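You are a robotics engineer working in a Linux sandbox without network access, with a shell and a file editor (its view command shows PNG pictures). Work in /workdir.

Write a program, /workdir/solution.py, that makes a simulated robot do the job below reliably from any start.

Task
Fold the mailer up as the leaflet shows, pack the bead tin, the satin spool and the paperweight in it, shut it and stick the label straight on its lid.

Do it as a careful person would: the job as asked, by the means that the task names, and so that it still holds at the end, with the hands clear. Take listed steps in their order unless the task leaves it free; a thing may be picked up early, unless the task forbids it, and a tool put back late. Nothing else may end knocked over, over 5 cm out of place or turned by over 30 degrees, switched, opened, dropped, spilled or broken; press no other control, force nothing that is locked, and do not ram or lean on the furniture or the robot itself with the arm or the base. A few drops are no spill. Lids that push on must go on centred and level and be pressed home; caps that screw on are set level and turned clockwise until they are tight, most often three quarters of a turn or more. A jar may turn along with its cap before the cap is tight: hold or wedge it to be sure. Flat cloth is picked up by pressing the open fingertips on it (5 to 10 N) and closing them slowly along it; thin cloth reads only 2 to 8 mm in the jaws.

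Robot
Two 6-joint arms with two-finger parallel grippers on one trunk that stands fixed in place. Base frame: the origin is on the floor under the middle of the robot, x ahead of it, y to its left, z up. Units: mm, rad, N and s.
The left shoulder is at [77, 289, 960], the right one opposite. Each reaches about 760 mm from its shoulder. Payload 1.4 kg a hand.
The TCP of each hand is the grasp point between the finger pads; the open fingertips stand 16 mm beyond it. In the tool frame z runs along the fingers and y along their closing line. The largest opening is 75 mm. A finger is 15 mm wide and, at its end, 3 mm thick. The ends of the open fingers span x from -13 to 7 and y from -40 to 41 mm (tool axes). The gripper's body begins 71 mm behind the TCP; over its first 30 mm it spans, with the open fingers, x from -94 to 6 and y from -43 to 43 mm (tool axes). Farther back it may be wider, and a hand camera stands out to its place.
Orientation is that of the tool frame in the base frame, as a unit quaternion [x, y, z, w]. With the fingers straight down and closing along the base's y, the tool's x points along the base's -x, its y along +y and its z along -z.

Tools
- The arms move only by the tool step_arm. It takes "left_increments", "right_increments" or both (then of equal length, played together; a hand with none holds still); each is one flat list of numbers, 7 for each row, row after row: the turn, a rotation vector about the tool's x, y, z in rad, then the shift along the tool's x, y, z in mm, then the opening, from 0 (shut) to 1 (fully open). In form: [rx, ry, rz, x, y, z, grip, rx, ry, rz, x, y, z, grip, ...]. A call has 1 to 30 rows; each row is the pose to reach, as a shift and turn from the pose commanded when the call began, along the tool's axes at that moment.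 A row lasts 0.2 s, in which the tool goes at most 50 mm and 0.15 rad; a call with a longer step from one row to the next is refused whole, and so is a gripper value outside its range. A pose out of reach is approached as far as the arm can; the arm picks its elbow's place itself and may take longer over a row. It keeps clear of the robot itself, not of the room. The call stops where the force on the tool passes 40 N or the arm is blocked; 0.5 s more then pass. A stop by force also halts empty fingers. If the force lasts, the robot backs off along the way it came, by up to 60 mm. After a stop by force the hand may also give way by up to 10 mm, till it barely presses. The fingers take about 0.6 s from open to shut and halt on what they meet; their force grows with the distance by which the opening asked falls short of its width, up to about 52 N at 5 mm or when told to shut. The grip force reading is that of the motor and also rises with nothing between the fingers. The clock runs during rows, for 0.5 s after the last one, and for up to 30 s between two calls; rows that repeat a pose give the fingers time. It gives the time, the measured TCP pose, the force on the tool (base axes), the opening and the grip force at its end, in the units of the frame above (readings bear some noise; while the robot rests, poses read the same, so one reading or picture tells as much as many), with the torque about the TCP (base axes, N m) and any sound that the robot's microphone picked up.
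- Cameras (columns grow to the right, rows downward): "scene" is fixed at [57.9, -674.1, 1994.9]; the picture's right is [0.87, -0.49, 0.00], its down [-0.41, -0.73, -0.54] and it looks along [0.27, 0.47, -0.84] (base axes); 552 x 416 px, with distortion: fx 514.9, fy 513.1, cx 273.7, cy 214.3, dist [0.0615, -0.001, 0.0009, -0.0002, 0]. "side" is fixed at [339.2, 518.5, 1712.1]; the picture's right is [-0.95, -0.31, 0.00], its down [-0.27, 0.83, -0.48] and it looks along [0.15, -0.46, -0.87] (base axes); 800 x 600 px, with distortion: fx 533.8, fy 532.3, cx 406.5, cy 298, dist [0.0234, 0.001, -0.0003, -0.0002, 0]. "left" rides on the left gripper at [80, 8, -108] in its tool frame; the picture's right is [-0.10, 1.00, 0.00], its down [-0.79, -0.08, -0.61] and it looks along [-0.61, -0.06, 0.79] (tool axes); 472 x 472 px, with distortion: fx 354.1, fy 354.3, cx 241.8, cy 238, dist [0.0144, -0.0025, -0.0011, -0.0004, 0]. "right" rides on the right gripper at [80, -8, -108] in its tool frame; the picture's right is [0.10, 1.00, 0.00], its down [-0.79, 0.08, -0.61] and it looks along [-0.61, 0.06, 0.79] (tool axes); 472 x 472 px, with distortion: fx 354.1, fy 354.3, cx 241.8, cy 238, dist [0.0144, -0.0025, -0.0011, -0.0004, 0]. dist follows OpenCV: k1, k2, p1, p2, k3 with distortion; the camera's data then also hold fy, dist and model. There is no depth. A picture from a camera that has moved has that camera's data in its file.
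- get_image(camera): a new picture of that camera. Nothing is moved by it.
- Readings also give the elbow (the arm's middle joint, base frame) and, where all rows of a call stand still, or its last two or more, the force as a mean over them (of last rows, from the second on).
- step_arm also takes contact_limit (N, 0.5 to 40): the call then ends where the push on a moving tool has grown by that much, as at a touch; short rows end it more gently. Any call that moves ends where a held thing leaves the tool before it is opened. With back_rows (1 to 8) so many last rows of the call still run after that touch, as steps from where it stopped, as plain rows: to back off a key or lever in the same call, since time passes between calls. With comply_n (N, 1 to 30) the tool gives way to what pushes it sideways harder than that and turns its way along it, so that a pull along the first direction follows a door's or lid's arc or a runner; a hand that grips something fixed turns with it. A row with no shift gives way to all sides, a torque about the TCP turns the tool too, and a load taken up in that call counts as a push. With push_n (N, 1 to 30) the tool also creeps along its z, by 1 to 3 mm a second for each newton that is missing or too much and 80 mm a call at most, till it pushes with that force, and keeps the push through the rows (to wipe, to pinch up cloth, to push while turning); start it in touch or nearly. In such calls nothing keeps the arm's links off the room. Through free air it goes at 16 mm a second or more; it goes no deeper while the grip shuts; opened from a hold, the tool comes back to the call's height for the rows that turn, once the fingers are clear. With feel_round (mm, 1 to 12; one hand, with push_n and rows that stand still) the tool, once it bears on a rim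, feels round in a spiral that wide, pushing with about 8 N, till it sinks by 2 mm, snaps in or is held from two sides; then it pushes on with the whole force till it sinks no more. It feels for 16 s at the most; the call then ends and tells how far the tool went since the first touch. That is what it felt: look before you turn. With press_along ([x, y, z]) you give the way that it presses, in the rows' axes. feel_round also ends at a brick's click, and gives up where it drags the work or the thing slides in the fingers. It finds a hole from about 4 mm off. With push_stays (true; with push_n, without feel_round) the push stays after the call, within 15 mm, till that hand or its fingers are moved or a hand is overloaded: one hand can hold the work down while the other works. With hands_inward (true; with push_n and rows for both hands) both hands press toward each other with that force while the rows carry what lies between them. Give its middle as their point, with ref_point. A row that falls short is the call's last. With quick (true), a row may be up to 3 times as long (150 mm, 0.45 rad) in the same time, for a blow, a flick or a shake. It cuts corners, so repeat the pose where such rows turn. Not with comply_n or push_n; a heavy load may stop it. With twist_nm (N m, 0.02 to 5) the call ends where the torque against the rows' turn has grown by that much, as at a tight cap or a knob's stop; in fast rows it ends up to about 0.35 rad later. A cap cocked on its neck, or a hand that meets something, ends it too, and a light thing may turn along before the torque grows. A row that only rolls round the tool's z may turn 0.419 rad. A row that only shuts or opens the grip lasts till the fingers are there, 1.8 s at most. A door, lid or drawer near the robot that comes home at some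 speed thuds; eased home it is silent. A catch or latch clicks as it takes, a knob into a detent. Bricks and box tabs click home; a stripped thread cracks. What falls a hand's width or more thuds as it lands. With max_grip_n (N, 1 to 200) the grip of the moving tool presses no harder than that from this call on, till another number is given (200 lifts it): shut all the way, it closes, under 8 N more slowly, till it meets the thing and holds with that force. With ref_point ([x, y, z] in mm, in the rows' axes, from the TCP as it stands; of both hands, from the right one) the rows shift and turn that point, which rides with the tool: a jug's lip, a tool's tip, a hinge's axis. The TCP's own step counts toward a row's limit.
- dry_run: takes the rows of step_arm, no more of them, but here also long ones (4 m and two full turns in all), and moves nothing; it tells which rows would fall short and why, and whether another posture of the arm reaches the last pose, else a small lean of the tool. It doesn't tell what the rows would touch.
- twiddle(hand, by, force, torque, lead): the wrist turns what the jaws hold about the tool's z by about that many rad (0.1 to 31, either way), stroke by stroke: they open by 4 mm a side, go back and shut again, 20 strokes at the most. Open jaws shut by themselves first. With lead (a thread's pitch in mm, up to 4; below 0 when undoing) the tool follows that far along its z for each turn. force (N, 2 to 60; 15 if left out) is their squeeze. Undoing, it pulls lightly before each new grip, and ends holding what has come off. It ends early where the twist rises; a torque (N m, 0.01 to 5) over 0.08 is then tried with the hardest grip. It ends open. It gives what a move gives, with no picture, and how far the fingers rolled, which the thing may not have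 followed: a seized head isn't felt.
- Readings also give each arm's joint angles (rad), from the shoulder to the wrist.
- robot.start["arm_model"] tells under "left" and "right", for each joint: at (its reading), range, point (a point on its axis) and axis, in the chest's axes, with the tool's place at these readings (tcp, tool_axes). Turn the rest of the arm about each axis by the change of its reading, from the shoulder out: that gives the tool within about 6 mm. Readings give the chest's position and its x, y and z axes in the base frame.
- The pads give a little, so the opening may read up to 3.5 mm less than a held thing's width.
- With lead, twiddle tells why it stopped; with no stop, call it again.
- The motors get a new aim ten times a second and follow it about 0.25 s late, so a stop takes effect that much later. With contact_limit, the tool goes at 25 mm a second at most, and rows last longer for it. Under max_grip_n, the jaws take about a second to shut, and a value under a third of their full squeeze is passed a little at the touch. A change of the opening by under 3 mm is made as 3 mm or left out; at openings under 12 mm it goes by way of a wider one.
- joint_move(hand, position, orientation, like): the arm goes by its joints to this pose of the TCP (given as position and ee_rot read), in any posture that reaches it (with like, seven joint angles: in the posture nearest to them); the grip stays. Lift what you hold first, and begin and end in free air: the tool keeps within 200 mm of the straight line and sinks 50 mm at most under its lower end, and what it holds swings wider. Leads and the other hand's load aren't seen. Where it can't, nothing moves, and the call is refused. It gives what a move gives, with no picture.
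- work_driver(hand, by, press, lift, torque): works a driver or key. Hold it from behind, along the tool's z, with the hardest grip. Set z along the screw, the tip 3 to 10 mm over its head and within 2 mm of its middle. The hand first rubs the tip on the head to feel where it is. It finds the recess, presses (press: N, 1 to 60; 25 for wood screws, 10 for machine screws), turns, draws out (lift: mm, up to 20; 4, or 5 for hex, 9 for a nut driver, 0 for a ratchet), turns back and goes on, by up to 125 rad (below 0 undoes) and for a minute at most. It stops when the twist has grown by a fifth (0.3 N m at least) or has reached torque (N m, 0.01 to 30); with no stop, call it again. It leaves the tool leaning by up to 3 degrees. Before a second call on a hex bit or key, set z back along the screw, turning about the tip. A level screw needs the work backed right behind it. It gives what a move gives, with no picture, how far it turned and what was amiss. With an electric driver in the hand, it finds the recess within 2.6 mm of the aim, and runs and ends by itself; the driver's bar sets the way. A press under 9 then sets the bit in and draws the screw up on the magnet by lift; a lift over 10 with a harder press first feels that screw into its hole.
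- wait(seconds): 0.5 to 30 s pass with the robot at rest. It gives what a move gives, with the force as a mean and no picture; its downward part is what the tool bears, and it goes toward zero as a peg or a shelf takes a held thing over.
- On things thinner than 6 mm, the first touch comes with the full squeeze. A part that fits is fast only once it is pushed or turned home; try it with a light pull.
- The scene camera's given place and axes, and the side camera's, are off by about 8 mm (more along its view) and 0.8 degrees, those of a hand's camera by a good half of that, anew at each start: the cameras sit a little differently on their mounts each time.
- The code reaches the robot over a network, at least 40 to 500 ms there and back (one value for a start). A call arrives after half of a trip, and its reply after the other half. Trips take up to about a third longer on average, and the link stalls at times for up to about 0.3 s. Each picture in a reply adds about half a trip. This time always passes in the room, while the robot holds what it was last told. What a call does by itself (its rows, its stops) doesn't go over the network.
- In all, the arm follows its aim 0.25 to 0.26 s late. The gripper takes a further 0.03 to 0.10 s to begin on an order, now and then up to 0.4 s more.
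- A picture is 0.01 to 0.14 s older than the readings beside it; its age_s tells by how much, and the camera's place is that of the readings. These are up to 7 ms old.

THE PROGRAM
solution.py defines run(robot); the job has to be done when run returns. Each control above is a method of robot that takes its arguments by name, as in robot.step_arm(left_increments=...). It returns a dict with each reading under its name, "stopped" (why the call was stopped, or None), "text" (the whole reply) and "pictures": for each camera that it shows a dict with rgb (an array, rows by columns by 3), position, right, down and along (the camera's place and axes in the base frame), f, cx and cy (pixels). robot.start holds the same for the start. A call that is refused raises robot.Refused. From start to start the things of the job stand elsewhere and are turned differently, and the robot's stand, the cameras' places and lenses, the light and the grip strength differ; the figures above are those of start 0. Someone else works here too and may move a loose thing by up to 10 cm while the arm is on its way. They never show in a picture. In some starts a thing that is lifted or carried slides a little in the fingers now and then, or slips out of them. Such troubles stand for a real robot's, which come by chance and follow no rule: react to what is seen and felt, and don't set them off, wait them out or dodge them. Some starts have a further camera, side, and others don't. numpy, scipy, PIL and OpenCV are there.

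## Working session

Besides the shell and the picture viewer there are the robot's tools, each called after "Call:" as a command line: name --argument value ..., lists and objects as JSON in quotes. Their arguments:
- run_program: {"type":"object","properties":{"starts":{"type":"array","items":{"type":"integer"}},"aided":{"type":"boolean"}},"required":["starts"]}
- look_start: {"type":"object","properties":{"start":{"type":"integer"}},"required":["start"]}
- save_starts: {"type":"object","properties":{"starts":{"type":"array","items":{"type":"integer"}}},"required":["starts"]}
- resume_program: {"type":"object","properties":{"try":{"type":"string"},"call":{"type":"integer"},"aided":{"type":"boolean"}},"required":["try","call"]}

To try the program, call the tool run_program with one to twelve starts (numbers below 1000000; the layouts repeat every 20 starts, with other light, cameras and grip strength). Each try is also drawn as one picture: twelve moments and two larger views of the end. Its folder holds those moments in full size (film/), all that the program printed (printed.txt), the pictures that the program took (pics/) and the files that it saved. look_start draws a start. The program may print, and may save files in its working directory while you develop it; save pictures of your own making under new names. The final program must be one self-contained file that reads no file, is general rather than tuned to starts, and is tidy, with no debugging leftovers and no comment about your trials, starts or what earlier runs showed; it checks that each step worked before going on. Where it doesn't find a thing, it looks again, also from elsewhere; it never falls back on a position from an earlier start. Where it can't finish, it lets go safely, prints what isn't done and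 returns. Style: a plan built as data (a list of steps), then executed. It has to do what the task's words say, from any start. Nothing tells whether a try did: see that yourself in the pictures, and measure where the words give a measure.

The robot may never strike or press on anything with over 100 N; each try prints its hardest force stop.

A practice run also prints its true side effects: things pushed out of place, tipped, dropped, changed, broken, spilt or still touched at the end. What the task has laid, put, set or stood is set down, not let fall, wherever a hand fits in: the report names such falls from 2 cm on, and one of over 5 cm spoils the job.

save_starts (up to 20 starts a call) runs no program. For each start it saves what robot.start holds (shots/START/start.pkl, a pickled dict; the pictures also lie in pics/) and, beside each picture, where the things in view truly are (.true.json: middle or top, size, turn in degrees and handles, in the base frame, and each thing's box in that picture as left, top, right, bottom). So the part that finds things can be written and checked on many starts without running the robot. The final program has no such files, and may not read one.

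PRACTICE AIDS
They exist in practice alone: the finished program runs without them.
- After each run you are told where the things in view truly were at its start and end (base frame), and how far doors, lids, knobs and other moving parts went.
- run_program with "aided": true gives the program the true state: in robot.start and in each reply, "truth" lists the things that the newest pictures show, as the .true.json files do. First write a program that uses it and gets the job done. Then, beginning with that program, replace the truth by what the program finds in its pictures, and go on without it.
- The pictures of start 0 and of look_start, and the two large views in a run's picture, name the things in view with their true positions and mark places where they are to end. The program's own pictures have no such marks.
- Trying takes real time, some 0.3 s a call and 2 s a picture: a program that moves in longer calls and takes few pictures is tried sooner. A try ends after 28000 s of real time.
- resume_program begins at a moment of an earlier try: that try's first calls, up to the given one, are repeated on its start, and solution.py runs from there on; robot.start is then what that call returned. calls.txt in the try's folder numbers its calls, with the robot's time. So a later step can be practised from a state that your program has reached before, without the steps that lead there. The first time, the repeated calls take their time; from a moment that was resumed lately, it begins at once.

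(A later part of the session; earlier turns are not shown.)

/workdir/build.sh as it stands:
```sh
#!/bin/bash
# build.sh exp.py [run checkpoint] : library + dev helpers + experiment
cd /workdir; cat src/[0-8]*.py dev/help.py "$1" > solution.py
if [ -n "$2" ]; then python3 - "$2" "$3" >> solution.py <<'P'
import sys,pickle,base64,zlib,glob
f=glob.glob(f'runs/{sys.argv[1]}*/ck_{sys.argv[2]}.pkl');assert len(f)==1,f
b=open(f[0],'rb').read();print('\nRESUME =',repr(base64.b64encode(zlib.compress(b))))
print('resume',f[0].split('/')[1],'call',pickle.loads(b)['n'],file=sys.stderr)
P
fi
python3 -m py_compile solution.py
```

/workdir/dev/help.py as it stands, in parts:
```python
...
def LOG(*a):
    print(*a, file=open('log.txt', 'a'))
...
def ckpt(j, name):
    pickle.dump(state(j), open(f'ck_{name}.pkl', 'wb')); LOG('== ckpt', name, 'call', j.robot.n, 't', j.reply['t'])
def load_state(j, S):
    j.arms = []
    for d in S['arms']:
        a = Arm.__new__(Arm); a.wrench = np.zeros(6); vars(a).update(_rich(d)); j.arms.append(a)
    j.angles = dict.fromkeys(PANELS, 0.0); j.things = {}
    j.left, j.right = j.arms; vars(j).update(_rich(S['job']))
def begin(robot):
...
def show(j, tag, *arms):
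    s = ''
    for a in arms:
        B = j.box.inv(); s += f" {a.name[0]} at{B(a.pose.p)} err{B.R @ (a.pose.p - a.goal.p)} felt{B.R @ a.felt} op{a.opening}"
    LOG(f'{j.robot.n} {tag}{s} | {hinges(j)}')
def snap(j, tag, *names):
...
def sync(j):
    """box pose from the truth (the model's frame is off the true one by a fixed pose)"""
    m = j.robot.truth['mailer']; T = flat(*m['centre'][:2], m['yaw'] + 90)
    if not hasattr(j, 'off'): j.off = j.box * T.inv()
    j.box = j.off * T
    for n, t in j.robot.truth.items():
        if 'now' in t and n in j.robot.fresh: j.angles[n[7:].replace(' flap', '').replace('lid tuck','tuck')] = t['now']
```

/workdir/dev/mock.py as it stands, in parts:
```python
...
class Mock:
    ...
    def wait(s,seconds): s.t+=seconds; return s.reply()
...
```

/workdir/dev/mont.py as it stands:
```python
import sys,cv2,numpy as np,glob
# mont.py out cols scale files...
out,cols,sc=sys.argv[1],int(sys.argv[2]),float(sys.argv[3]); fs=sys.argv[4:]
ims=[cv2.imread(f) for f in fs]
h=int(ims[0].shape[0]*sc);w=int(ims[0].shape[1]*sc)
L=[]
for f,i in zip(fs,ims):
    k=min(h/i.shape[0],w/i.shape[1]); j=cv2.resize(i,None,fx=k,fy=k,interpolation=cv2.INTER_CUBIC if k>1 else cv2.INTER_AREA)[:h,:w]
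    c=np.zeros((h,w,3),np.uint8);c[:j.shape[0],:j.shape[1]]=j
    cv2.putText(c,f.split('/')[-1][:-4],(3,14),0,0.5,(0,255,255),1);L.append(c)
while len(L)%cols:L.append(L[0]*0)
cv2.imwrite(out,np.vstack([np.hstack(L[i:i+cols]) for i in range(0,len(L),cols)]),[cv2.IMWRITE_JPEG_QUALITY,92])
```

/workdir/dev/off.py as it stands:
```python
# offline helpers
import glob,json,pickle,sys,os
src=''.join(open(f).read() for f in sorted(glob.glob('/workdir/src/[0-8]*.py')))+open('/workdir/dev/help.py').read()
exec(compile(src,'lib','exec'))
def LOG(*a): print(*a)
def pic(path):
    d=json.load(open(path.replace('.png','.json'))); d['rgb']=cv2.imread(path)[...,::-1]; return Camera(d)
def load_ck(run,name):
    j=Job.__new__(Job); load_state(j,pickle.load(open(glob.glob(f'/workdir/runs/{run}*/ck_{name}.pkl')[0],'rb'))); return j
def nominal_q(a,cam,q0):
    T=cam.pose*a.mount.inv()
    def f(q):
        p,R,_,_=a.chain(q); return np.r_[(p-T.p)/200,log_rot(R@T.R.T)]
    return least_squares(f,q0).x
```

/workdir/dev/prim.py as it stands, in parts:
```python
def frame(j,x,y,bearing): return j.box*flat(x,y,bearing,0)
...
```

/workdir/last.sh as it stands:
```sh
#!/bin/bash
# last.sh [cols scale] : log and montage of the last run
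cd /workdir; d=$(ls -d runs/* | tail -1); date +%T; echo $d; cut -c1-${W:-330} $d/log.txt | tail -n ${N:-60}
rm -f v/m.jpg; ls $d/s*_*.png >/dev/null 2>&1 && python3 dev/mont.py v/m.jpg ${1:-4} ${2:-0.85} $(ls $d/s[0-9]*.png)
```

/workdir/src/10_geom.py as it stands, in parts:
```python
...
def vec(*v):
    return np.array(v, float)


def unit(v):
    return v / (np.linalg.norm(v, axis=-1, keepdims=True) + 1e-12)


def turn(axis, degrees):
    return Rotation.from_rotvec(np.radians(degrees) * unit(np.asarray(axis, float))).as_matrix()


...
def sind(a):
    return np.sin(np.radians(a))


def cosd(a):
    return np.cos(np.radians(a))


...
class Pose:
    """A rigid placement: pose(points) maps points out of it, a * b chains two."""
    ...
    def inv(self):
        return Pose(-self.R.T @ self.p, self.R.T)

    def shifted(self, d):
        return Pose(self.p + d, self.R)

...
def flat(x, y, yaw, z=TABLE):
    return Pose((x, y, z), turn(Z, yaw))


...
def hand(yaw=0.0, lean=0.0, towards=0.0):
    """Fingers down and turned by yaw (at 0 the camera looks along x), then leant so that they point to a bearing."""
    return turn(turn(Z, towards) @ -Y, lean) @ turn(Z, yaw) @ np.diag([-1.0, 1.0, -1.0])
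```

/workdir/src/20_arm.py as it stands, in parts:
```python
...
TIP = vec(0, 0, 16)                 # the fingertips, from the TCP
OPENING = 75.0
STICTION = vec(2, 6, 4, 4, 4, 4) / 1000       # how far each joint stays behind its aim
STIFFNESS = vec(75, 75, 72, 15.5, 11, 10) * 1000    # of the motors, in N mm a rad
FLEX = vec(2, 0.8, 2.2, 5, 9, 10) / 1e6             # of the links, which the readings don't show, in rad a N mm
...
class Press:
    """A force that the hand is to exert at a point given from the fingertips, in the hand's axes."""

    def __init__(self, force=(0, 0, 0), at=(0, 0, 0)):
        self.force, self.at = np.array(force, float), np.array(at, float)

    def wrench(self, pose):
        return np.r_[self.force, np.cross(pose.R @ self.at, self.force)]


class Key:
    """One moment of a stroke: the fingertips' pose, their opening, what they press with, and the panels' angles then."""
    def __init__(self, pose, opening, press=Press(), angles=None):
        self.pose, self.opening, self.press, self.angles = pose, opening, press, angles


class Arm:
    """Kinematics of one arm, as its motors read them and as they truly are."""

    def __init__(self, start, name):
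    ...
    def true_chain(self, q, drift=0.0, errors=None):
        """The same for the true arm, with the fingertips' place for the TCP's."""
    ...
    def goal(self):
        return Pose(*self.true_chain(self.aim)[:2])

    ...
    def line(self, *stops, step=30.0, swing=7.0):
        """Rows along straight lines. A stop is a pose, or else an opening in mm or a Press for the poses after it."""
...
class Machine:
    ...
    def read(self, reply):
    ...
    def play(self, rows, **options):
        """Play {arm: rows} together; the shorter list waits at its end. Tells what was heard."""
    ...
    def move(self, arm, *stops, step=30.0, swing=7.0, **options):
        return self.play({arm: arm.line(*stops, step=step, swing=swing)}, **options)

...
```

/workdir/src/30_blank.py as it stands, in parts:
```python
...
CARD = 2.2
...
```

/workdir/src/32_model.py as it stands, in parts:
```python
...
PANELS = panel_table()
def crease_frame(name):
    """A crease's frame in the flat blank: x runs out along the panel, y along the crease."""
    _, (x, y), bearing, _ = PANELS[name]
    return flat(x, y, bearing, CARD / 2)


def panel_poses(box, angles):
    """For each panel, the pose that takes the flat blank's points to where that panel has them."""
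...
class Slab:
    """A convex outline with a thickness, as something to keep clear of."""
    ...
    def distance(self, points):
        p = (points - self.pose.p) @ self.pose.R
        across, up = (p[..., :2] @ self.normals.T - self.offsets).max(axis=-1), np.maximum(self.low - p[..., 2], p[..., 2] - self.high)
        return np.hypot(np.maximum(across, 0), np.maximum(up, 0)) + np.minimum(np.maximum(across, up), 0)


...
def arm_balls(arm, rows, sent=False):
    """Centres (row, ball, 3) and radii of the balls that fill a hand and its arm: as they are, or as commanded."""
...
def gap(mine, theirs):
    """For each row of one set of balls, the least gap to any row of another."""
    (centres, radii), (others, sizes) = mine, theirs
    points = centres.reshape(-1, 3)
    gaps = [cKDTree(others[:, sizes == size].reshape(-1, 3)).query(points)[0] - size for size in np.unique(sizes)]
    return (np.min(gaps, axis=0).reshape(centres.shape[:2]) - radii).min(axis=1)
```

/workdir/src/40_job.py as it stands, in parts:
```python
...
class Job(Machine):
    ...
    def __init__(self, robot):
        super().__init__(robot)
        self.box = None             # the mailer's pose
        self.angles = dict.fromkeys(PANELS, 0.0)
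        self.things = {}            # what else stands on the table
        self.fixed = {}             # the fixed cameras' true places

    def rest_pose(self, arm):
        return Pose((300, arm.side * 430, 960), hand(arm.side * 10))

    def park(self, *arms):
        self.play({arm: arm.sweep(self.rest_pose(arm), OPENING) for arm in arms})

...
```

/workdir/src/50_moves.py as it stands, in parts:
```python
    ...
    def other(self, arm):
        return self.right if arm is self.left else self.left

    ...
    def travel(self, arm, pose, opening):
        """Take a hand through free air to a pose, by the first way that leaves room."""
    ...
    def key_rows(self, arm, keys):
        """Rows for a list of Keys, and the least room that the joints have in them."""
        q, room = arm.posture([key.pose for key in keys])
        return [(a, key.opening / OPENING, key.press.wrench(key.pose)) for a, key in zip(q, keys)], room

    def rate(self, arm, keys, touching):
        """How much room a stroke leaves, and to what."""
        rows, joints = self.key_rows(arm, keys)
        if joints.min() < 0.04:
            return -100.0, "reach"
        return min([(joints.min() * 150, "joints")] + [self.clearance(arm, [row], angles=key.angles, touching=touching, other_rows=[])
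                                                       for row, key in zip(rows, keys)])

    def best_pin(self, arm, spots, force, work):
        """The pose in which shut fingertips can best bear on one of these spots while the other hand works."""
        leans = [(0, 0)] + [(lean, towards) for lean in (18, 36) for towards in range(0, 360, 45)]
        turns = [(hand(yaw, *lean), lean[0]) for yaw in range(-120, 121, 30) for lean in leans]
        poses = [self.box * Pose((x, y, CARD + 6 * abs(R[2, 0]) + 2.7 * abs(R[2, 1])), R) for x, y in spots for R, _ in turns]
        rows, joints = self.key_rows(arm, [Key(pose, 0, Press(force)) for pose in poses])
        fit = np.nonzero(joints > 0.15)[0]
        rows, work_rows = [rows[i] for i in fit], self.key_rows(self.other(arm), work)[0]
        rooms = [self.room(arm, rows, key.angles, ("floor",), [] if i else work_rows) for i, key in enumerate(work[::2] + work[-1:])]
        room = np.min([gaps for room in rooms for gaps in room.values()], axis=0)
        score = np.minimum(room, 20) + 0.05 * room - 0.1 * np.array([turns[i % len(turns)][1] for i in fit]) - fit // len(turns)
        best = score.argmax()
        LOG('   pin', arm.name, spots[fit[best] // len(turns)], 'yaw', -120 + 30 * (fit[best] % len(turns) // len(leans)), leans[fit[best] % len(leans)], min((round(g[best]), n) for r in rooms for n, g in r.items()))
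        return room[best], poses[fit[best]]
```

Call:
resume_program --try "030_start14" --call 77 --aided true

```text
start 14: the program ran to its end; ended at 192 s after 15 calls; force stops 0; side effects: order box is still touched; order box front is still touched; picture: runs/032_start14/film.png
truly, at the start (base frame, mm): mailer middle [356.0, 108.0, 741.0], turned -88.0 degrees; bead tin middle [399.0, -214.0, 758.0], turned -74.0 degrees; mailer inside top [360.0, 108.0, 743.0], turned -88.0 degrees; satin spool middle [312.0, -230.0, 758.0], turned -74.0 degrees; paperweight middle [482.0, -185.0, 758.0], turned -68.0 degrees; label middle [371.0, 424.0, 815.0], turned -107.0 degrees; mailer left outer wall middle [352.0, 228.0, 741.0], turned to -0.0 degrees (shut 90.0, open 0.0); mailer left wall top middle [350.0, 263.0, 741.0], turned to 0.0 degrees (shut 90.0, open 0.0); mailer left front ear middle [268.0, 213.0, 741.0], turned to -0.0 degrees (shut 90.0, open 0.0); mailer left back ear middle [436.0, 220.0, 741.0], turned to 0.0 degrees (shut 90.0, open 0.0); mailer front wall middle [271.0, 105.0, 741.0], turned to 0.0 degrees (shut 90.0, open 0.0); mailer left inner wall middle [349.0, 297.0, 741.0], turned to 0.0 degrees (shut 90.0, open 0.0); mailer back wall middle [442.0, 111.0, 741.0], turned to -0.0 degrees (shut 90.0, open 0.0); mailer left lid wing middle [522.0, 215.0, 741.0], turned to 0.0 degrees (shut 90.0, open 0.0); mailer lid middle [526.0, 115.0, 741.0], turned to -0.0 degrees (shut 90.0, open 0.0); mailer right outer wall middle [361.0, -12.0, 741.0], turned to -0.0 degrees (shut 90.0, open 0.0)
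truly, at the end (base frame, mm): mailer middle [370.0, 99.0, 741.0], turned -86.0 degrees; bead tin middle [399.0, -214.0, 758.0], turned -74.0 degrees; mailer inside top [374.0, 99.0, 743.0], turned -86.0 degrees; satin spool middle [312.0, -230.0, 758.0], turned -74.0 degrees; paperweight middle [482.0, -185.0, 758.0], turned -68.0 degrees; label middle [371.0, 424.0, 815.0], turned -107.0 degrees; mailer front wall middle [326.0, 95.0, 771.0], turned to 109.1 degrees (shut 90.0, open 0.0); mailer back wall middle [455.0, 105.0, 741.0], turned to 0.0 degrees (shut 90.0, open 0.0); mailer right front ear middle [334.0, -13.0, 770.0], turned to 0.0 degrees (shut 90.0, open 0.0); mailer right outer wall middle [379.0, -21.0, 741.0], turned to 0.0 degrees (shut 90.0, open 0.0); mailer right back ear middle [462.0, -3.0, 742.0], turned to 0.1 degrees (shut 90.0, open 0.0); mailer right wall top middle [381.0, -56.0, 742.0], turned to 0.0 degrees (shut 90.0, open 0.0); mailer left front ear middle [318.0, 204.0, 770.0], turned to 0.0 degrees (shut 90.0, open 0.0); mailer left outer wall middle [361.0, 218.0, 742.0], turned to 0.0 degrees (shut 90.0, open 0.0); mailer left back ear middle [446.0, 213.0, 742.0], turned to 0.1 degrees (shut 90.0, open 0.0); mailer lid middle [539.0, 111.0, 742.0], turned to -0.0 degrees (shut 90.0, open 0.0)
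truly, parts that move: mailer left outer wall turns from 90 (shut) to 0 (open) degrees: -0 at the start, -0 to -0 on the way, 0 at the end; mailer left wall top turns from 90 (shut) to 0 (open) degrees: 0 at the start, 0 to 0 on the way, 0 at the end; mailer left front ear turns from 90 (shut) to 0 (open) degrees: -0 at the start, -0 to -0 on the way, 0 at the end; mailer left back ear turns from 90 (shut) to 0 (open) degrees: 0 at the start, 0 to 0.1 on the way, 0.1 at the end; mailer front wall turns from 90 (shut) to 0 (open) degrees: 0 at the start, 0 to 109.1 on the way, 109.1 at the end; mailer left inner wall turns from 90 (shut) to 0 (open) degrees: 0 at the start, 0 to 0 on the way, 0 at the end; mailer back wall turns from 90 (shut) to 0 (open) degrees: -0 at the start, -0 to -0 on the way, 0 at the end; mailer left lid wing turns from 90 (shut) to 0 (open) degrees: 0 at the start, 0 to 0 on the way, 0 at the end
EXC
```

```bash
cd /workdir && N=36 W=170 ./last.sh 4 0.8
```

```text
00:25:15
runs/032_start14
80 up r at[-94.8 -40.4  42. ] err[ 3.8 -5.4  7.9] felt[16.9  1.1 -6.9] op24.8 | M370,99,741 4 t0 fw=38.3
81 down r at[-104.3  -41.3   18.4] err[ 1.1 -6.3  6.4] felt[15.8  1.  -4.9] op24.8 | M370,99,741 4 t0 fw=14.0
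82 under r at[-110.1  -35.7    7.4] err[-0.6 -0.7  2.8] felt[ 0.3  0.2 -0.6] op23.7 | M370,99,741 4 t0 fw=9.9
== ckpt under call 83 t 158.2
84 peak40 r at[-91.3 -36.5  35.1] err[-1.5 -1.4 -2.8] felt[3.4 0.1 1.4] op23.9 | M370,99,741 4 t0 fw=37.8
85 rest r at[-102.7  -34.5   13.3] err[-0.7  0.5  0. ] felt[ 0.4 -0.  -0.2] op23.7 | M370,99,741 4 t0 fw=17.3
86 peak70 r at[-66.1 -35.3  54.8] err[-2.9 -0.2 -2.3] felt[3.2 0.1 1.4] op23.9 | M370,99,741 4 t0 fw=67.5
87 rest r at[-91.7 -35.9  35.8] err[-2.  -0.9 -2. ] felt[ 0.2 -0.1  0.9] op23.7 | M370,99,741 4 t0 fw=37.0
88 peak95 r at[-42.2 -35.8  61.7] err[-3.5 -0.8  0.8] felt[ 3.9  0.4 -1.2] op23.9 | M370,99,741 4 t0 fw=92.2
89 rest r at[-76.1 -36.8  48.6] err[-3.  -1.8 -3.6] felt[0.5 0.1 0.9] op23.7 | M370,99,741 4 t0 fw=56.3
90 peak112 r at[-26.5 -36.8  57.8] err[-4.1 -1.8  0.4] felt[ 3.8  0.5 -1.8] op23.9 | M370,99,741 4 t0 fw=108.7
91 rest r at[-62.1 -36.5  56. ] err[-3.9 -1.5 -2.8] felt[ 0.7 -0.   0.2] op23.7 | M370,99,741 4 t0 fw=71.0
   call 92 ['right hand out of reach, approached as far as the arm can: row 14 (row 14: the arm would meet the other arm; short by 3.0 mm and 0.0 rad)'] None
 "solution.py", line 903, in experiment
    j.follow(R, [key(a,np.clip((a-a0)*.17,0,3)) for a in np.arange(a0,peak+1,3)]+[key(peak,3)]); show(j,f'peak{peak}',R)
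    ~~~~~~~~^^^^^^^^^^^^^^^^^^^^^^^^^^^^^^^^^^^^^^^^^^^^^^^^^^^^^^^^^^^^^^^^^^^^^^^^^^^^^^^^^^^
  File "solution.py", line 762, in follow
    return self.move(arm, *[stop for key in keys for stop in (key.opening, key.press, key.pose)], step=step)
           ~~~~~~~~~^^^^^^^^^^^^^^^^^^^^^^^^^^^^^^^^^^^^^^^^^^^^^^^^^^^^^^^^^^^^^^^^^^^^^^^^^^^^^^^^^^^^^^^^
  File "solution.py", line 379, in move
    return self.play({arm: arm.line(*stops, step=step, swing=swing)}, **options)
           ~~~~~~~~~^^^^^^^^^^^^^^^^^^^^^^^^^^^^^^^^^^^^^^^^^^^^^^^^^^^^^^^^^^^^
  File "solution.py", line 375, in play
    raise Failed(f"the arm stopped short: {self.reply['stopped'] or 'out of reach'}")
<run_path>.Failed: the arm stopped short: out of reach
```

```bash
cd /workdir && cat >> src/32_model.py <<'E'


def finger_edges(opening, side):
    """Points along the edges of one finger, from the middle between the fingertips."""
    s = np.arange(0, 45, 0.5)
    return np.vstack([np.c_[x, side * (opening / 2 + y), -s] for x in (6 + 0 * s, -6 - 0.75 * s) for y in (0 * s, 2.7 + 0.28 * s)])
E
cat > src/60_fold.py <<'E'

    # ------------------------------------------------------------ ways to fold

    def follow(self, arm, keys, step=4.0):
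        return self.move(arm, *[stop for key in keys for stop in (key.opening, key.press, key.pose)], step=step)

    def pin(self, arm, pose, force):
        """Hold the mailer down with shut fingertips."""
        self.travel(arm, pose.shifted(-70 * pose.R[:, 2]), 0)
        self.move(arm, pose.shifted(-8 * pose.R[:, 2]), step=10)
        self.move(arm, pose, Press(force * Z), pose, Press(force), pose, step=3)

    def unpin(self, arm):
        self.move(arm, Press(), arm.goal, arm.goal.shifted(6 * Z), arm.goal.shifted(-70 * arm.goal.R[:, 2]), step=8)

    def catch_key(self, name, along, length, R, angle, out=0.0, up=0.0, squeeze=0.0, down=0.0, lift=0.0):
        """The outer fingertip of the open hand against a panel's far edge. R is given in the crease's frame."""
        crease, opening = self.crease(name, along), 24.0
        corner = vec(-6 * np.sign(R[2, 0]) * min(1, 7 * abs(R[2, 0])), opening / 2 * np.sign(R[0, 1]), 0)
        radial = vec(cosd(angle), 0, sind(angle))
        edge = length * radial + vec(out, 0, up - CARD / 2 + 2.7 * abs(R[2, 1]))
        force = lift * np.cross(radial, Y) - squeeze * radial - down * Z
        return Key(crease * Pose(edge - R @ corner, R), opening, Press(crease.R @ force, corner), {name: angle})

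    def push_key(self, name, spot, R, opening, angles, moment=0.0, off=0.0, sides=(-1, 1)):
        """Fingertips at a spot of a panel, touching its outer face or the rim of that. R is given in the mailer's frame."""
        panel, R = panel_poses(self.box, {**self.angles, **angles})[name], self.box.R @ R
        points = np.vstack([finger_edges(opening, side) for side in sides])
        tip = vec(0, opening / 2 * np.mean(sides), 0)
        local = vec(*spot, 0) + (points - tip) @ (panel.R.T @ R).T
        heights = np.where(Slab(Pose(), PANELS[name][3], -99, 99).distance(local) <= 0, local[:, 2], -np.inf)
        first = heights > heights.max() - 0.3
        lever = crease_frame(name).inv()(local[first].mean(axis=0))[0]
        pose = Pose(panel(vec(*spot, -heights.max() - off)) - R @ tip, R)
        return Key(pose, opening, Press(panel.R[:, 2] * moment / lever, points[first].mean(axis=0)), angles)

    def slide(self, arm, target):
        """Slide the flat blank over the table under two fingertips."""
        grip = Pose((0, 0, CARD), hand())
        start = self.box * grip
        self.travel(arm, start.shifted(50 * Z), 70)
        self.move(arm, start.shifted(8 * Z), step=10)
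        self.move(arm, start, Press(-7 * Z), start, start, target * grip, target * grip, step=6, swing=2)
        self.move(arm, Press(), target * grip, (target * grip).shifted(50 * Z), step=8)
        self.box = target
E
cat > dev/e4.py <<'E'
from functools import partial
def experiment(j):
    L,R=j.arms
    def key(a,rest,off=0):
        return j.push_key('front wall',(-117.4+np.interp(a,(10,70),(4,9)),-45),hand(90,17,0),24,{'front wall':a},215*np.clip((a-rest)/20,0,1),off,(-1,))
    LOG(key(20,0).pose.p-R.goal.p)
    j.follow(R,[key(a,8) for a in np.arange(8,71,3)]); show(j,'70',R)
    j.follow(R,[key(a,35) for a in np.arange(70,24,-5)]); show(j,'rest',R)
    j.unpin(L)
    work=[key(a,30) for a in (30,60,90,115,140)]; LOG(j.rate(R,work,('front wall',)))
    F=j.box.R@vec(-1.5,0,-12)
    room,pose=j.best_pin(L,[(40,0),(40,30),(30,60),(80,0)],F,work); j.pin(L,pose,F); show(j,'hold',L)
    a0=35
    for peak,rest,dwell in ((95,50,0),(95,50,10),(112,62,0),(125,72,0),(135,78,0),(135,78,0),(142,84,0)):
        j.follow(R, [key(a,a0) for a in np.arange(a0-5,peak,4)]+[key(peak,a0)])
        if dwell: j.read(j.robot.wait(seconds=dwell))
        show(j,f'peak{peak}',R)
        j.follow(R, [key(a,rest+8) for a in np.linspace(peak,rest-5,10)]); show(j,'rest',R)
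        a0=rest+8
    j.move(R,R.goal.shifted(40*Z)); snap(j,'w','side','right'); ckpt(j,'front')
    for (x,y,z) in ((0,-190,2.2),(-90,-200,0)):
        P=j.box*Pose((x,y,z),hand(0))
        j.travel(R,P.shifted(40*Z),0); j.move(R,P,Press(-4*Z),P,P,step=5); show(j,'press',R)
        for f in (1.5,3,4.5,6):
            j.move(R,Press(j.box.R@vec(0,f,-4)),P,P); show(j,f'f{f}',R)
        j.move(R,Press(),P.shifted(40*Z))
E
./build.sh dev/e4.py 032_start14 under && time python3 dev/mock.py && grep -v "^[0-9]" /tmp/mock/log.txt | cut -c1-200
```

```text
mock t 123 ok
[-17.1 -11.2  -5.9]
(np.float64(1.2271744030173295), 'stand')
   pin left (30, 60) yaw 90 (18, 180) (23, 'back wall')
   travel left 79 floor 0
== ckpt front call 109 t 102.10000000000001
   travel right 21 other arm 0
   travel right 40 stand 0resume 032_start14 call 83

real	0m3.194s
user	0m3.170s
sys	0m0.115s
```

```bash
cd /workdir && sed -i 's/off,(-1,))/off,(1,))/' dev/e4.py && ./build.sh dev/e4.py 032_start14 under && python3 dev/mock.py && grep -v "^[0-9]" /tmp/mock/log.txt | cut -c1-200
```

```text
mock t 115 ok
[10.1 -9.3 13. ]
(np.float64(29.21558382607421), 'stand')
   pin left (30, 60) yaw 0 (18, 270) (19, 'back wall')
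   travel left 15 other arm 1
== ckpt front call 107 t 93.69999999999999
   travel right 48 other arm 0
   travel right 40 stand 0resume 032_start14 call 83
```

Call:
resume_program --try "032_start14" --call 83 --aided true

```text
start 14: the program ran to its end; ended at 278 s after 38 calls; force stops 0; side effects: order box is still touched; picture: runs/033_start14/film.png
truly, at the start (base frame, mm): mailer middle [356.0, 108.0, 741.0], turned -88.0 degrees; bead tin middle [399.0, -214.0, 758.0], turned -74.0 degrees; mailer inside top [360.0, 108.0, 743.0], turned -88.0 degrees; satin spool middle [312.0, -230.0, 758.0], turned -74.0 degrees; paperweight middle [482.0, -185.0, 758.0], turned -68.0 degrees; label middle [371.0, 424.0, 815.0], turned -107.0 degrees; mailer left outer wall middle [352.0, 228.0, 741.0], turned to -0.0 degrees (shut 90.0, open 0.0); mailer left wall top middle [350.0, 263.0, 741.0], turned to 0.0 degrees (shut 90.0, open 0.0); mailer left front ear middle [268.0, 213.0, 741.0], turned to -0.0 degrees (shut 90.0, open 0.0); mailer left back ear middle [436.0, 220.0, 741.0], turned to 0.0 degrees (shut 90.0, open 0.0); mailer front wall middle [271.0, 105.0, 741.0], turned to 0.0 degrees (shut 90.0, open 0.0); mailer left inner wall middle [349.0, 297.0, 741.0], turned to 0.0 degrees (shut 90.0, open 0.0); mailer back wall middle [442.0, 111.0, 741.0], turned to -0.0 degrees (shut 90.0, open 0.0); mailer left lid wing middle [522.0, 215.0, 741.0], turned to 0.0 degrees (shut 90.0, open 0.0); mailer lid middle [526.0, 115.0, 741.0], turned to -0.0 degrees (shut 90.0, open 0.0); mailer right outer wall middle [361.0, -12.0, 741.0], turned to -0.0 degrees (shut 90.0, open 0.0)
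truly, at the end (base frame, mm): mailer middle [376.0, 95.0, 741.0], turned -81.0 degrees; bead tin middle [399.0, -214.0, 758.0], turned -74.0 degrees; mailer inside top [380.0, 96.0, 743.0], turned -81.0 degrees; satin spool middle [312.0, -230.0, 758.0], turned -74.0 degrees; paperweight middle [482.0, -185.0, 758.0], turned -68.0 degrees; label middle [371.0, 424.0, 815.0], turned -107.0 degrees; mailer left outer wall middle [358.0, 214.0, 742.0], turned to 0.0 degrees (shut 90.0, open 0.0); mailer left back ear middle [443.0, 215.0, 742.0], turned to 0.1 degrees (shut 90.0, open 0.0); mailer right front ear middle [315.0, -24.0, 759.0], turned to 0.0 degrees (shut 90.0, open 0.0); mailer back wall middle [461.0, 108.0, 741.0], turned to 0.0 degrees (shut 90.0, open 0.0); mailer left wall top middle [353.0, 248.0, 742.0], turned to -0.0 degrees (shut 90.0, open 0.0); mailer left front ear middle [282.0, 191.0, 759.0], turned to -0.0 degrees (shut 90.0, open 0.0); mailer left inner wall middle [348.0, 282.0, 742.0], turned to -0.0 degrees (shut 90.0, open 0.0); mailer right inner wall middle [405.0, -92.0, 742.0], turned to 0.1 degrees (shut 90.0, open 0.0); mailer front wall middle [298.0, 83.0, 759.0], turned to 34.7 degrees (shut 90.0, open 0.0); mailer right wall top middle [400.0, -58.0, 742.0], turned to -0.1 degrees (shut 90.0, open 0.0)
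truly, parts that move: mailer left outer wall turns from 90 (shut) to 0 (open) degrees: -0 at the start, -0 to -0 on the way, 0 at the end; mailer left wall top turns from 90 (shut) to 0 (open) degrees: 0 at the start, 0 to 0 on the way, -0 at the end; mailer left front ear turns from 90 (shut) to 0 (open) degrees: -0 at the start, -0 to -0 on the way, -0 at the end; mailer left back ear turns from 90 (shut) to 0 (open) degrees: 0 at the start, 0 to 0.1 on the way, 0.1 at the end; mailer front wall turns from 90 (shut) to 0 (open) degrees: 0 at the start, 0 to 85.8 on the way, 34.7 at the end; mailer left inner wall turns from 90 (shut) to 0 (open) degrees: 0 at the start, 0 to 0 on the way, -0 at the end; mailer back wall turns from 90 (shut) to 0 (open) degrees: -0 at the start, -0 to -0 on the way, 0 at the end; mailer left lid wing turns from 90 (shut) to 0 (open) degrees: 0 at the start, 0 to 0.1 on the way, 0 at the end
```

```bash
cd /workdir && N=40 W=150 ./last.sh 4 0.8
```

```text
00:31:05
runs/033_start14
[10.1 -9.3 13. ]
84 70 r at[-68.5 -45.   57.6] err[-3.8  0.   3. ] felt[ 4.2  0.5 -0.6] op24.2 | M370,99,741 4 t0 fw=65.8
85 rest r at[-98.1 -45.   22.1] err[-0.1 -0.  -1. ] felt[ 0.  -0.1  0.3] op23.7 | M370,99,741 4 t0 fw=32.3
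(np.float64(29.21558382607421), 'stand')
   pin left (30, 60) yaw 0 (18, 270) (19, 'back wall')
   travel left 15 other arm 1
89 hold l at[32.5 61.6  5.2] err[2.5 1.6 2.2] felt[ -1.7  -0.5 -13.3] op0.0 | M370,99,741 4 t0 fw=32.2
90 peak95 r at[-39.1 -53.8  60.8] err[-0.2 -8.8  1.9] felt[ 4.   1.5 -1.1] op23.9 | M377,96,741 9 t0 fw=85.8
91 rest r at[-85.6 -46.4  41.1] err[ 0.1 -1.4 -0.2] felt[ 0.1  0.1 -0.3] op23.7 | M377,96,741 9 t0 fw=43.6
93 peak95 r at[-21.  -44.9  67. ] err[17.9  0.1  8.1] felt[-0.1 -0.1  0.4] op23.7 | M377,95,741 9 t0 fw=43.5
94 rest r at[-83.4 -45.   42.7] err[ 2.4 -0.   1.4] felt[-0.1 -0.  -0.8] op23.7 | M377,95,741 9 t0 fw=34.6
95 peak112 r at[ -9.7 -45.8  58.6] err[13.5 -0.8  3.1] felt[ 0.5  0.  -0.6] op23.7 | M377,95,741 9 t0 fw=34.6
96 rest r at[-74.1 -46.5  48.6] err[ 1.4 -1.5 -0.7] felt[-0.2  0.1 -0.1] op23.7 | M377,95,741 9 t0 fw=34.6
97 peak125 r at[ -0.5 -47.2  49.5] err[11.7 -2.2 -0.3] felt[-0.2 -0.1 -0. ] op23.7 | M377,95,741 9 t0 fw=34.6
98 rest r at[-64.2 -46.5  53. ] err[ 1.5 -1.5 -1.1] felt[-0.3  0.1 -0. ] op23.7 | M377,95,741 9 t0 fw=34.6
99 peak135 r at[  5.4 -45.6  40.4] err[10.2 -0.6 -3.4] felt[ 0.   0.  -0.2] op23.7 | M377,95,741 9 t0 fw=34.6
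100 rest r at[-58.8 -45.9  55.6] err[ 0.7 -0.9 -0.7] felt[ 0.2  0.1 -0.8] op23.7 | M377,95,741 9 t0 fw=34.6
101 peak135 r at[  4.4 -47.3  40.1] err[ 9.3 -2.3 -3.7] felt[-0.4 -0.2  0.4] op23.7 | M377,95,741 9 t0 fw=34.6
102 rest r at[-58.9 -46.9  54.2] err[ 0.6 -1.9 -2.1] felt[-0.4 -0.2  0.4] op23.7 | M377,95,741 9 t0 fw=34.6
103 peak142 r at[  5.5 -46.1  33.7] err[ 5.8 -1.1 -5.3] felt[ 0.  -0.3 -0.4] op23.7 | M377,95,741 9 t0 fw=34.6
104 rest r at[-53.4 -47.2  56.5] err[ 0.5 -2.2 -1.3] felt[-0.4 -0.1  0.3] op23.7 | M376,95,741 9 t0 fw=34.6
107 snap w | M376,95,741 9 t0 fw=34.6
== ckpt front call 107 t 255.8
   travel right 48 other arm 0
109 press r at[  -1.4 -189.5    1.7] err[-1.4  0.5 -0.5] felt[ 0.1 -0.2 -2.6] op0.0 | M376,95,741 9 t0 
110 f1.5 r at[  -2.  -188.7    1.8] err[-2.   1.3 -0.4] felt[ 0.2  1.3 -3. ] op0.0 | M376,95,741 9 t0 
111 f3 r at[  -2.  -187.6    1.9] err[-2.   2.4 -0.3] felt[ 0.3  2.7 -4.2] op0.0 | M376,95,741 9 t0 
112 f4.5 r at[  -2.  -187.7    1.9] err[-2.   2.3 -0.3] felt[ 0.2  4.2 -4.2] op0.0 | M376,95,741 9 t0 
113 f6 r at[  -3.4 -166.9    2.1] err[-3.3 23.1 -0.1] felt[ 0.7  1.5 -2.3] op0.0 | M376,95,741 9 t0 
   travel right 40 stand 0
116 press r at[ -90.7 -199.9    0.8] err[-0.7  0.1  0.8] felt[ 0.2 -0.2 -3.7] op0.0 | M376,95,741 9 t0 fw=34.6
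117 f1.5 r at[ -91.6 -199.4    0.7] err[-1.6  0.6  0.7] felt[ 0.3  1.2 -3.4] op0.0 | M376,95,741 9 t0 fw=34.7
118 f3 r at[ -91.8 -199.6    0.7] err[-1.8  0.4  0.7] felt[ 0.3  2.6 -3.5] op0.0 | M376,95,741 9 t0 fw=34.7
119 f4.5 r at[ -91.8 -200.1    0.4] err[-1.8 -0.1  0.4] felt[ 0.3  4.4 -3.8] op0.0 | M376,95,741 9 t0 fw=34.7
120 f6 r at[ -89.6 -185.1    0.9] err[ 0.4 14.9  0.9] felt[ 0.6  2.8 -3.1] op0.0 | M376,95,741 9 t0 
```

```bash
cd /workdir && python3 - <<'E'
p='/workdir/src/50_moves.py'; s=open(p).read()
i=s.index('    def best_pin'); s=s[:i]+'''    def best_pin(self, arm, spots, down, work):
        """The room that it leaves, and the pose, in which open fingertips can best bear on one of these spots while the other hand works."""
        turns = [hand(yaw) @ turn(Y, lean) for yaw in range(-135, 136, 15) for lean in (-30, -15, 0, 15, 30, 42)]
        poses = [Pose((x, y, CARD + 6 * abs(R[2, 0])), R) for x, y in spots for R in turns]
        flat_ones = [name for name in PANELS if name == "floor" or PANELS[name][0] == "floor" and abs(self.angles[name]) < 2]
        tips = np.array([pose([(0, -PIN / 2, 0), (0, PIN / 2, 0)]) for pose in poses])
        on_card = np.min([Slab(Pose(), PANELS[name][3], -99, 99).distance(tips) for name in flat_ones], axis=0).max(axis=1) < -3
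        poses = [self.box * pose for pose, ok in zip(poses, on_card) if ok]
        rows, joints = self.key_rows(arm, [Key(pose, PIN) for pose in poses])
        fit = np.nonzero(joints > 0.15)[0]
        poses, work_rows = [poses[i] for i in fit], self.key_rows(self.other(arm), work)[0]
        hardest = max(work, key=lambda key: np.linalg.norm(key.press.force[:2]))
        rows = [(rows[i][0], rows[i][1], self.bracing(pose, down, hardest).wrench(pose)) for i, pose in zip(fit, poses)]
        rooms = [self.room(arm, rows, key.angles, flat_ones, [] if i else work_rows) for i, key in enumerate(work[::2] + work[-1:])]
        room = np.min([gaps for room in rooms for gaps in room.values()], axis=0)
        twist = np.array([max(abs(np.cross(key.pose.p - pose.p, key.press.force)[2]) for key in work) for pose in poses])
        best = (np.minimum(room, 16) + 0.05 * room - twist / 150 - np.array([5 * abs(pose.R[2, 0]) for pose in poses])).argmax()
        P = self.box.inv() * poses[best]; LOG('   pin', arm.name, P.p, P.R[:, 1], P.R[:, 2], 'twist', round(twist[best]), min((round(g[best]), n) for r in rooms for n, g in r.items()))
        return room[best], poses[best]

    def bracing(self, pose, down, key):
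        """What a pinning hand presses with, so as to take most of what the other hand pushes with."""
        push = key.press.force * vec(1, 1, 0)
        share = np.clip(1 - 0.35 * down / (np.linalg.norm(push) + 1e-6), 0.4, 1)
        return Press(-down * Z - share * push, torque=-share * np.cross(key.pose(key.press.at) - pose.p, push) * Z)
'''
open(p,'w').write(s)
p='/workdir/src/20_arm.py'; s=open(p).read()
s=s.replace('''    def __init__(self, force=(0, 0, 0), at=(0, 0, 0)):
        self.force, self.at = np.array(force, float), np.array(at, float)
''','''    def __init__(self, force=(0, 0, 0), at=(0, 0, 0), torque=(0, 0, 0)):
        self.force, self.at, self.torque = np.array([force, at, torque], float)
''').replace("np.cross(pose.R @ self.at, self.force)]","np.cross(pose.R @ self.at, self.force) + self.torque]")
open(p,'w').write(s)
p='/workdir/src/10_geom.py'; s=open(p).read()
s=s.replace("OPENING = 75.0\n","OPENING = 75.0\nPIN = 60.0                          # the opening of a hand that holds the mailer down\n"); open(p,'w').write(s)
p='/workdir/src/60_fold.py'; s=open(p).read()
i=s.index('    def follow'); k=s.index('    def unpin')
s=s[:i]+'''    def follow(self, arm, keys, step=4.0):
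        """Play a stroke; the other hand, if it pins the mailer, braces against it."""
        rows = {arm: arm.line(*[stop for key in keys for stop in (key.opening, key.press, key.pose)], step=step)}
        if self.down:
            holder = self.other(arm)
            rows[holder], pose = [], holder.goal
            for q, _, wrench in rows[arm]:
                brace = self.bracing(pose, self.down, Key(Pose(arm.true_chain(q)[0]), 0, Press(wrench[:3])))
                rows[holder].append((holder.aim, holder.grip, brace.wrench(pose)))
        return self.play(rows)

    def pin(self, arm, pose, down):
        """Hold the mailer down with open fingertips."""
        self.travel(arm, pose.shifted(-70 * pose.R[:, 2]), PIN)
        self.move(arm, pose.shifted(-8 * pose.R[:, 2]), step=10)
        self.move(arm, pose, Press(-down * Z), pose, pose, step=3)
        self.down = down

'''+s[k:].replace('''step=8)

    def catch_key''','''step=8)
        self.down = 0

    def catch_key''')
open(p,'w').write(s)
p='/workdir/src/40_job.py'; s=open(p).read()
s=s.replace("        self.fixed = {} ","        self.down = 0               # how hard a hand pins the mailer\n        self.fixed = {} "); open(p,'w').write(s)
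p='/workdir/dev/help.py'; s=open(p).read()
s=s.replace("j.things = {}\n","j.things = {}; j.down = 0\n"); open(p,'w').write(s)
E
cat > dev/e4.py <<'E'
from functools import partial
def experiment(j):
    L,R=j.arms
    sync(j); T=j.off*flat(400,95,0); G=Pose((0,0,CARD),hand()); S=j.box*G; E=T*G
    j.travel(L,S.shifted(50*Z),70); j.move(L,S.shifted(8*Z),step=10)
    j.move(L,S,Press(-6*Z),S,S,Press(-6*Z+3*unit(E.p-S.p)),S,E,E,step=5,swing=2); show(j,'drag',L)
    j.move(L,Press(-6*Z),E,E); show(j,'drag',L)
    j.move(L,Press(),E,E.shifted(50*Z),step=8); sync(j); j.park(L); ckpt(j,'slid')
    def key(a,rest,off=0):
        return j.push_key('front wall',(-117.4+np.interp(a,(10,70),(4,9)),-40),hand(90,17,0),24,{'front wall':a},215*np.clip((a-rest)/20,0,1),off,(1,))
    k=partial(j.catch_key,'front wall',40,63.4,turn(Y,17)@hand(-90))
    work=[k(0,0,0,17),k(30,0,0,17,0,3)]+[key(a,30) for a in (30,60,90,115,140)]; LOG(j.rate(R,work,('front wall',)))
    room,pose=j.best_pin(L,[(x,y) for x in (25,45) for y in (-40,0,40)],17,work)
    j.travel(R,k(0,4,30).pose,24); j.follow(R,[k(0,4,8)],step=10)
    j.pin(L,pose,17); show(j,'hold',L)
    j.follow(R, [k(0,4),k(0,4,0,0,3),k(0,0,0,17,3),k(0,0,0,17,3)]); show(j,'edge',R)
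    j.follow(R, [k(a, 0, 0, 17, 0, min(4,.3*a)) for a in range(2,31,2)]); show(j,'up',R)
    j.follow(R, [k(a, 0, 0, 16, 0, 0) for a in (24,18,12,8)]+[k(8),k(8,5),key(6,6,2)]); show(j,'under',R)
    a0=10
    for peak,rest,dwell in ((95,50,0),(95,50,10),(112,62,0),(125,72,0),(135,78,0),(135,78,0),(142,84,0)):
        j.follow(R, [key(a,a0) for a in np.arange(a0-5,peak,4)]+[key(peak,a0)])
        if dwell: j.read(j.robot.wait(seconds=dwell))
        show(j,f'peak{peak}',R)
        j.follow(R, [key(a,rest+8) for a in np.linspace(peak,rest-5,10)]); show(j,'rest',R)
        a0=rest+8
    j.move(R,R.goal.shifted(40*Z)); j.unpin(L); j.travel(R,j.rest_pose(R),75); j.park(L); sync(j); snap(j,'w','side'); ckpt(j,'front')
E
./build.sh dev/e4.py 025_start14 cal && time python3 dev/mock.py && grep -v "^[0-9]" /tmp/mock/log.txt | cut -c1-200
```

```text
EXC
mock t 16 Traceback (most recent call last):
  File "solution.py", line 909, in run
  File "solution.py", line 933, in experiment
  File "solution.py", line 756, in best_pin
NameError: name 'PIN' is not defined


   travel left 66 floor 0
== ckpt slid call 70 t 15.600000000000001
(np.float64(16.644894430127266), 'stand')
Traceback (most recent call last):
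  File "solution.py", line 909, in run
  File "solution.py", line 933, in experiment
  File "solution.py", line 756, in best_pin
NameError: name 'PIN' is not defined
resume 025_start14 call 64

real	0m0.955s
user	0m0.999s
sys	0m0.073s
```

```bash
cd /workdir && sed -i 's/^OPENING = 75.0$/OPENING = 75.0\nPIN = 60.0                          # the opening of a hand that holds the mailer down/' src/10_geom.py src/20_arm.py; grep -n "^PIN\|^OPENING" src/*; ./build.sh dev/e4.py 025_start14 cal && time python3 dev/mock.py && grep -v "^[0-9]" /tmp/mock/log.txt | cut -c1-200
```

```text
src/20_arm.py:6:OPENING = 75.0
src/20_arm.py:7:PIN = 60.0                          # the opening of a hand that holds the mailer down
mock t 128 ok
   travel left 66 floor 0
== ckpt slid call 70 t 15.600000000000001
(np.float64(16.644894430127266), 'stand')
   pin left [45.  40.   6.2] [-0.9  0.5  0. ] [-0.3 -0.6 -0.7] twist 1360 (1, 'other arm')
   travel right 2 stand 3
   travel left 55 table 0
   travel right 78 other arm 0
== ckpt front call 99 t 128.09999999999997resume 025_start14 call 64

real	0m4.860s
user	0m4.957s
sys	0m0.105s
```

```bash
cd /workdir && python3 - <<'E'
p='dev/e4.py'; s=open(p).read()
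s=s.replace("step=8); sync(j); j.park(L)","step=8); j.box=T; sync(j); j.park(L)")
s=s.replace("for a in (30,60,90,115,140)]; LOG","for a in (30,60)]; LOG").replace("[(x,y) for x in (25,45) for y in (-40,0,40)],17","[(x,y) for x in (5,25,45) for y in (-40,-20,0)],17")
s=s.replace("""    a0=10
""","""    j.follow(R,[key(a,10) for a in range(6,61,4)]+[key(a,35) for a in range(55,19,-5)]); show(j,'half',R); j.unpin(L); sync(j)
    work=[key(a,30) for a in (30,60,90,115,140)]
    room,pose=j.best_pin(L,[(x,y) for x in (25,45,70) for y in (-40,0,40)],12,work); j.pin(L,pose,12)
    a0=30
""")
open(p,'w').write(s)
E
./build.sh dev/e4.py 025_start14 cal && time python3 dev/mock.py && grep -v "^[0-9]" /tmp/mock/log.txt | cut -c1-200
```

```text
EXC
mock t 22 Traceback (most recent call last):
  File "solution.py", line 910, in run
  File "solution.py", line 936, in experiment
  File "solution.py", line 793, in pin
  File "solution.py", line 715, in travel
Failed: the left hand cannot reach [468.  96. 798.]


   travel left 66 floor 0
== ckpt slid call 70 t 15.600000000000001
(np.float64(44.685953823139805), 'right front ear')
   pin left [ 45.  -40.    6.2] [-0.9  0.5  0. ] [-0.3 -0.6 -0.7] twist 0 (1, 'back wall')
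   travel right 44 front wall 0
Traceback (most recent call last):
  File "solution.py", line 910, in run
  File "solution.py", line 936, in experiment
  File "solution.py", line 793, in pin
  File "solution.py", line 715, in travel
Failed: the left hand cannot reach [468.  96. 798.]
resume 025_start14 call 64

real	0m1.762s
user	0m1.885s
sys	0m0.076s
```

```bash
cd /workdir && python3 - <<'E'
p='/workdir/src/50_moves.py'; s=open(p).read()
i=s.index('    def best_pin'); k=s.index('    def bracing'); s=s[:i]+'''    def best_pin(self, arm, spots, down, work):
        """How well, and in what Key, fingertips can best bear on one of these spots while the other hand works."""
        leans = [(0, 0)] + [(lean, towards) for lean in (18, 36) for towards in range(0, 360, 45)]
        hands = [(hand(yaw, *lean), 0) for yaw in range(-120, 121, 30) for lean in leans]
        hands += [(hand(yaw) @ turn(Y, lean), PIN) for yaw in range(-135, 136, 15) for lean in (-30, -15, 0, 15, 30, 42)]
        lying = [name for name in PANELS if name == "floor" or PANELS[name][0] == "floor" and abs(self.angles[name]) < 2]
        keys = [Key(Pose((x, y, CARD + 6 * abs(R[2, 0]) + 2.7 * abs(R[2, 1])), R), opening) for x, y in spots for R, opening in hands]
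        tips = np.array([key.pose(np.outer((-0.5, 0.5), Y) * key.opening) for key in keys])
        on_card = np.min([Slab(Pose(), PANELS[name][3], -99, 99).distance(tips) for name in lying], axis=0).max(axis=1) < -4
        places, forces = np.array([key.pose(key.press.at) for key in work]), np.array([key.press.force for key in work])
        twist = np.abs(np.cross(places - self.box(tips.mean(axis=1))[:, None], forces)[..., 2]).max(axis=1)
        twist /= down * np.array([50 if key.opening else 20 for key in keys])
        fit = np.nonzero(on_card & (twist < 1))[0]
        keys, twist = [Key(self.box * keys[i].pose, keys[i].opening) for i in fit], twist[fit]
        rows, joints = self.key_rows(arm, keys + [key.shifted(45 * Z) for key in keys])
        fit = np.nonzero(joints.reshape(2, -1).min(axis=0) > 0.1)[0]
        keys, twist, hardest = [keys[i] for i in fit], twist[fit], work[np.linalg.norm(forces[:, :2], axis=1).argmax()]
        rows = [(*rows[i][:2], self.bracing(key.pose, down, hardest).wrench(key.pose)) for i, key in zip(fit, keys)]
        work_rows = self.key_rows(self.other(arm), work)[0]
        rooms = [self.room(arm, rows, key.angles, lying, [] if i else work_rows) for i, key in enumerate(work[::2] + work[-1:])]
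        room = np.min([gaps for room in rooms for gaps in room.values()], axis=0)
        score = np.minimum(room, 16) + 0.05 * room - 6 * twist - 10 * np.array([1 + key.pose.R[2, 2] for key in keys])
        best = score.argmax()
        P = self.box.inv() * keys[best].pose; LOG('   pin', arm.name, P.p, keys[best].opening, P.R[:, 1], P.R[:, 2], 'twist', round(twist[best], 2), min((round(g[best]), n) for r in rooms for n, g in r.items()))
        return score[best], keys[best]

'''+s[k:]
open(p,'w').write(s)
p='/workdir/src/20_arm.py'; s=open(p).read()
s=s.replace('''pose, opening, press, angles

''','''pose, opening, press, angles

    def shifted(self, d):
        return Key(self.pose.shifted(d), self.opening, angles=self.angles)

''',1)
open(p,'w').write(s)
p='/workdir/src/60_fold.py'; s=open(p).read()
i=s.index('    def pin'); k=s.index('    def catch_key')
s=s[:i]+'''    def pin(self, arm, key, down):
        """Hold the mailer down with the fingertips."""
        self.travel(arm, key.pose.shifted(45 * Z), key.opening)
        self.move(arm, key.pose.shifted(8 * Z), step=10)
        self.move(arm, key.pose, Press(-down * Z), key.pose, key.pose, step=3)
        self.down = down

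    def unpin(self, arm):
        self.move(arm, Press(), arm.goal, arm.goal.shifted(6 * Z), arm.goal.shifted(45 * Z), step=8)
        self.down = 0

'''+s[k:]
open(p,'w').write(s)
E
sed -i 's/for x in (5,25,45) for y in (-40,-20,0)/for x in (-10,10,30) for y in (-40,-20)/' dev/e4.py
./build.sh dev/e4.py 025_start14 cal && time python3 dev/mock.py && grep -v "^[0-9]" /tmp/mock/log.txt | cut -c1-200
```

```text
mock t 144 ok
   travel left 66 floor 0
== ckpt slid call 70 t 15.600000000000001
(np.float64(44.685953823139805), 'right front ear')
   pin left [ 10.  -40.    5.8] 0 [-0.9  0.1  0.4] [-0.4 -0.4 -0.8] twist 0.02 (-6, 'other arm')
   travel right 44 front wall 0
   travel left 55 floor 0
   pin left [70.   0.   5.2] 60.0 [-1.   0.3  0. ] [-0.1 -0.5 -0.9] twist 0.26 (13, 'other arm')
   travel left 48 back wall 0
   travel right 22 other arm 1
== ckpt front call 105 t 143.5resume 025_start14 call 64

real	0m7.763s
user	0m7.834s
sys	0m0.112s
```

```bash
cd /workdir && cat > /tmp/g.py <<'E'
exec(open('/workdir/dev/off.py').read())
j=load_ck('032','under'); L,R=j.arms
def gaps(k,wr):
    rows,_=j.key_rows(R,[k]); o=[(L.aim,L.grip,np.r_[j.box.R@wr,0,0,0])]
    return {(a,b):round(gap(arm_balls(R,rows,a),arm_balls(L,o,b))[0]) for a in (0,1) for b in (0,1)}
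c=partial=__import__('functools').partial(j.catch_key,'front wall',35,63.4,turn(Y,17)@hand(-90))
for a in (0,14,28): print('ok catch',a,gaps(c(a,0,0,17,0,min(5,.35*a)),vec(-8,0,-17)))
for a in (95,105,112,116,120): print('push',a,gaps(j.push_key('front wall',(-117.4+7,-35),hand(90,17,0),24,{'front wall':a},170,0,(1,)),vec(-3,0,-14)))
E
python3 /tmp/g.py
```

```text
ok catch 0 {(0, 0): 78, (0, 1): 42, (1, 0): 1, (1, 1): -8}
ok catch 14 {(0, 0): 74, (0, 1): 42, (1, 0): 6, (1, 1): -10}
ok catch 28 {(0, 0): 64, (0, 1): 40, (1, 0): 2, (1, 1): -8}
push 95 {(0, 0): 12, (0, 1): 11, (1, 0): -7, (1, 1): -5}
push 105 {(0, 0): 5, (0, 1): 4, (1, 0): -11, (1, 1): -12}
push 112 {(0, 0): 2, (0, 1): 0, (1, 0): -12, (1, 1): -13}
push 116 {(0, 0): 0, (0, 1): -3, (1, 0): -12, (1, 1): -14}
push 120 {(0, 0): -3, (0, 1): -6, (1, 0): -11, (1, 1): -15}
```

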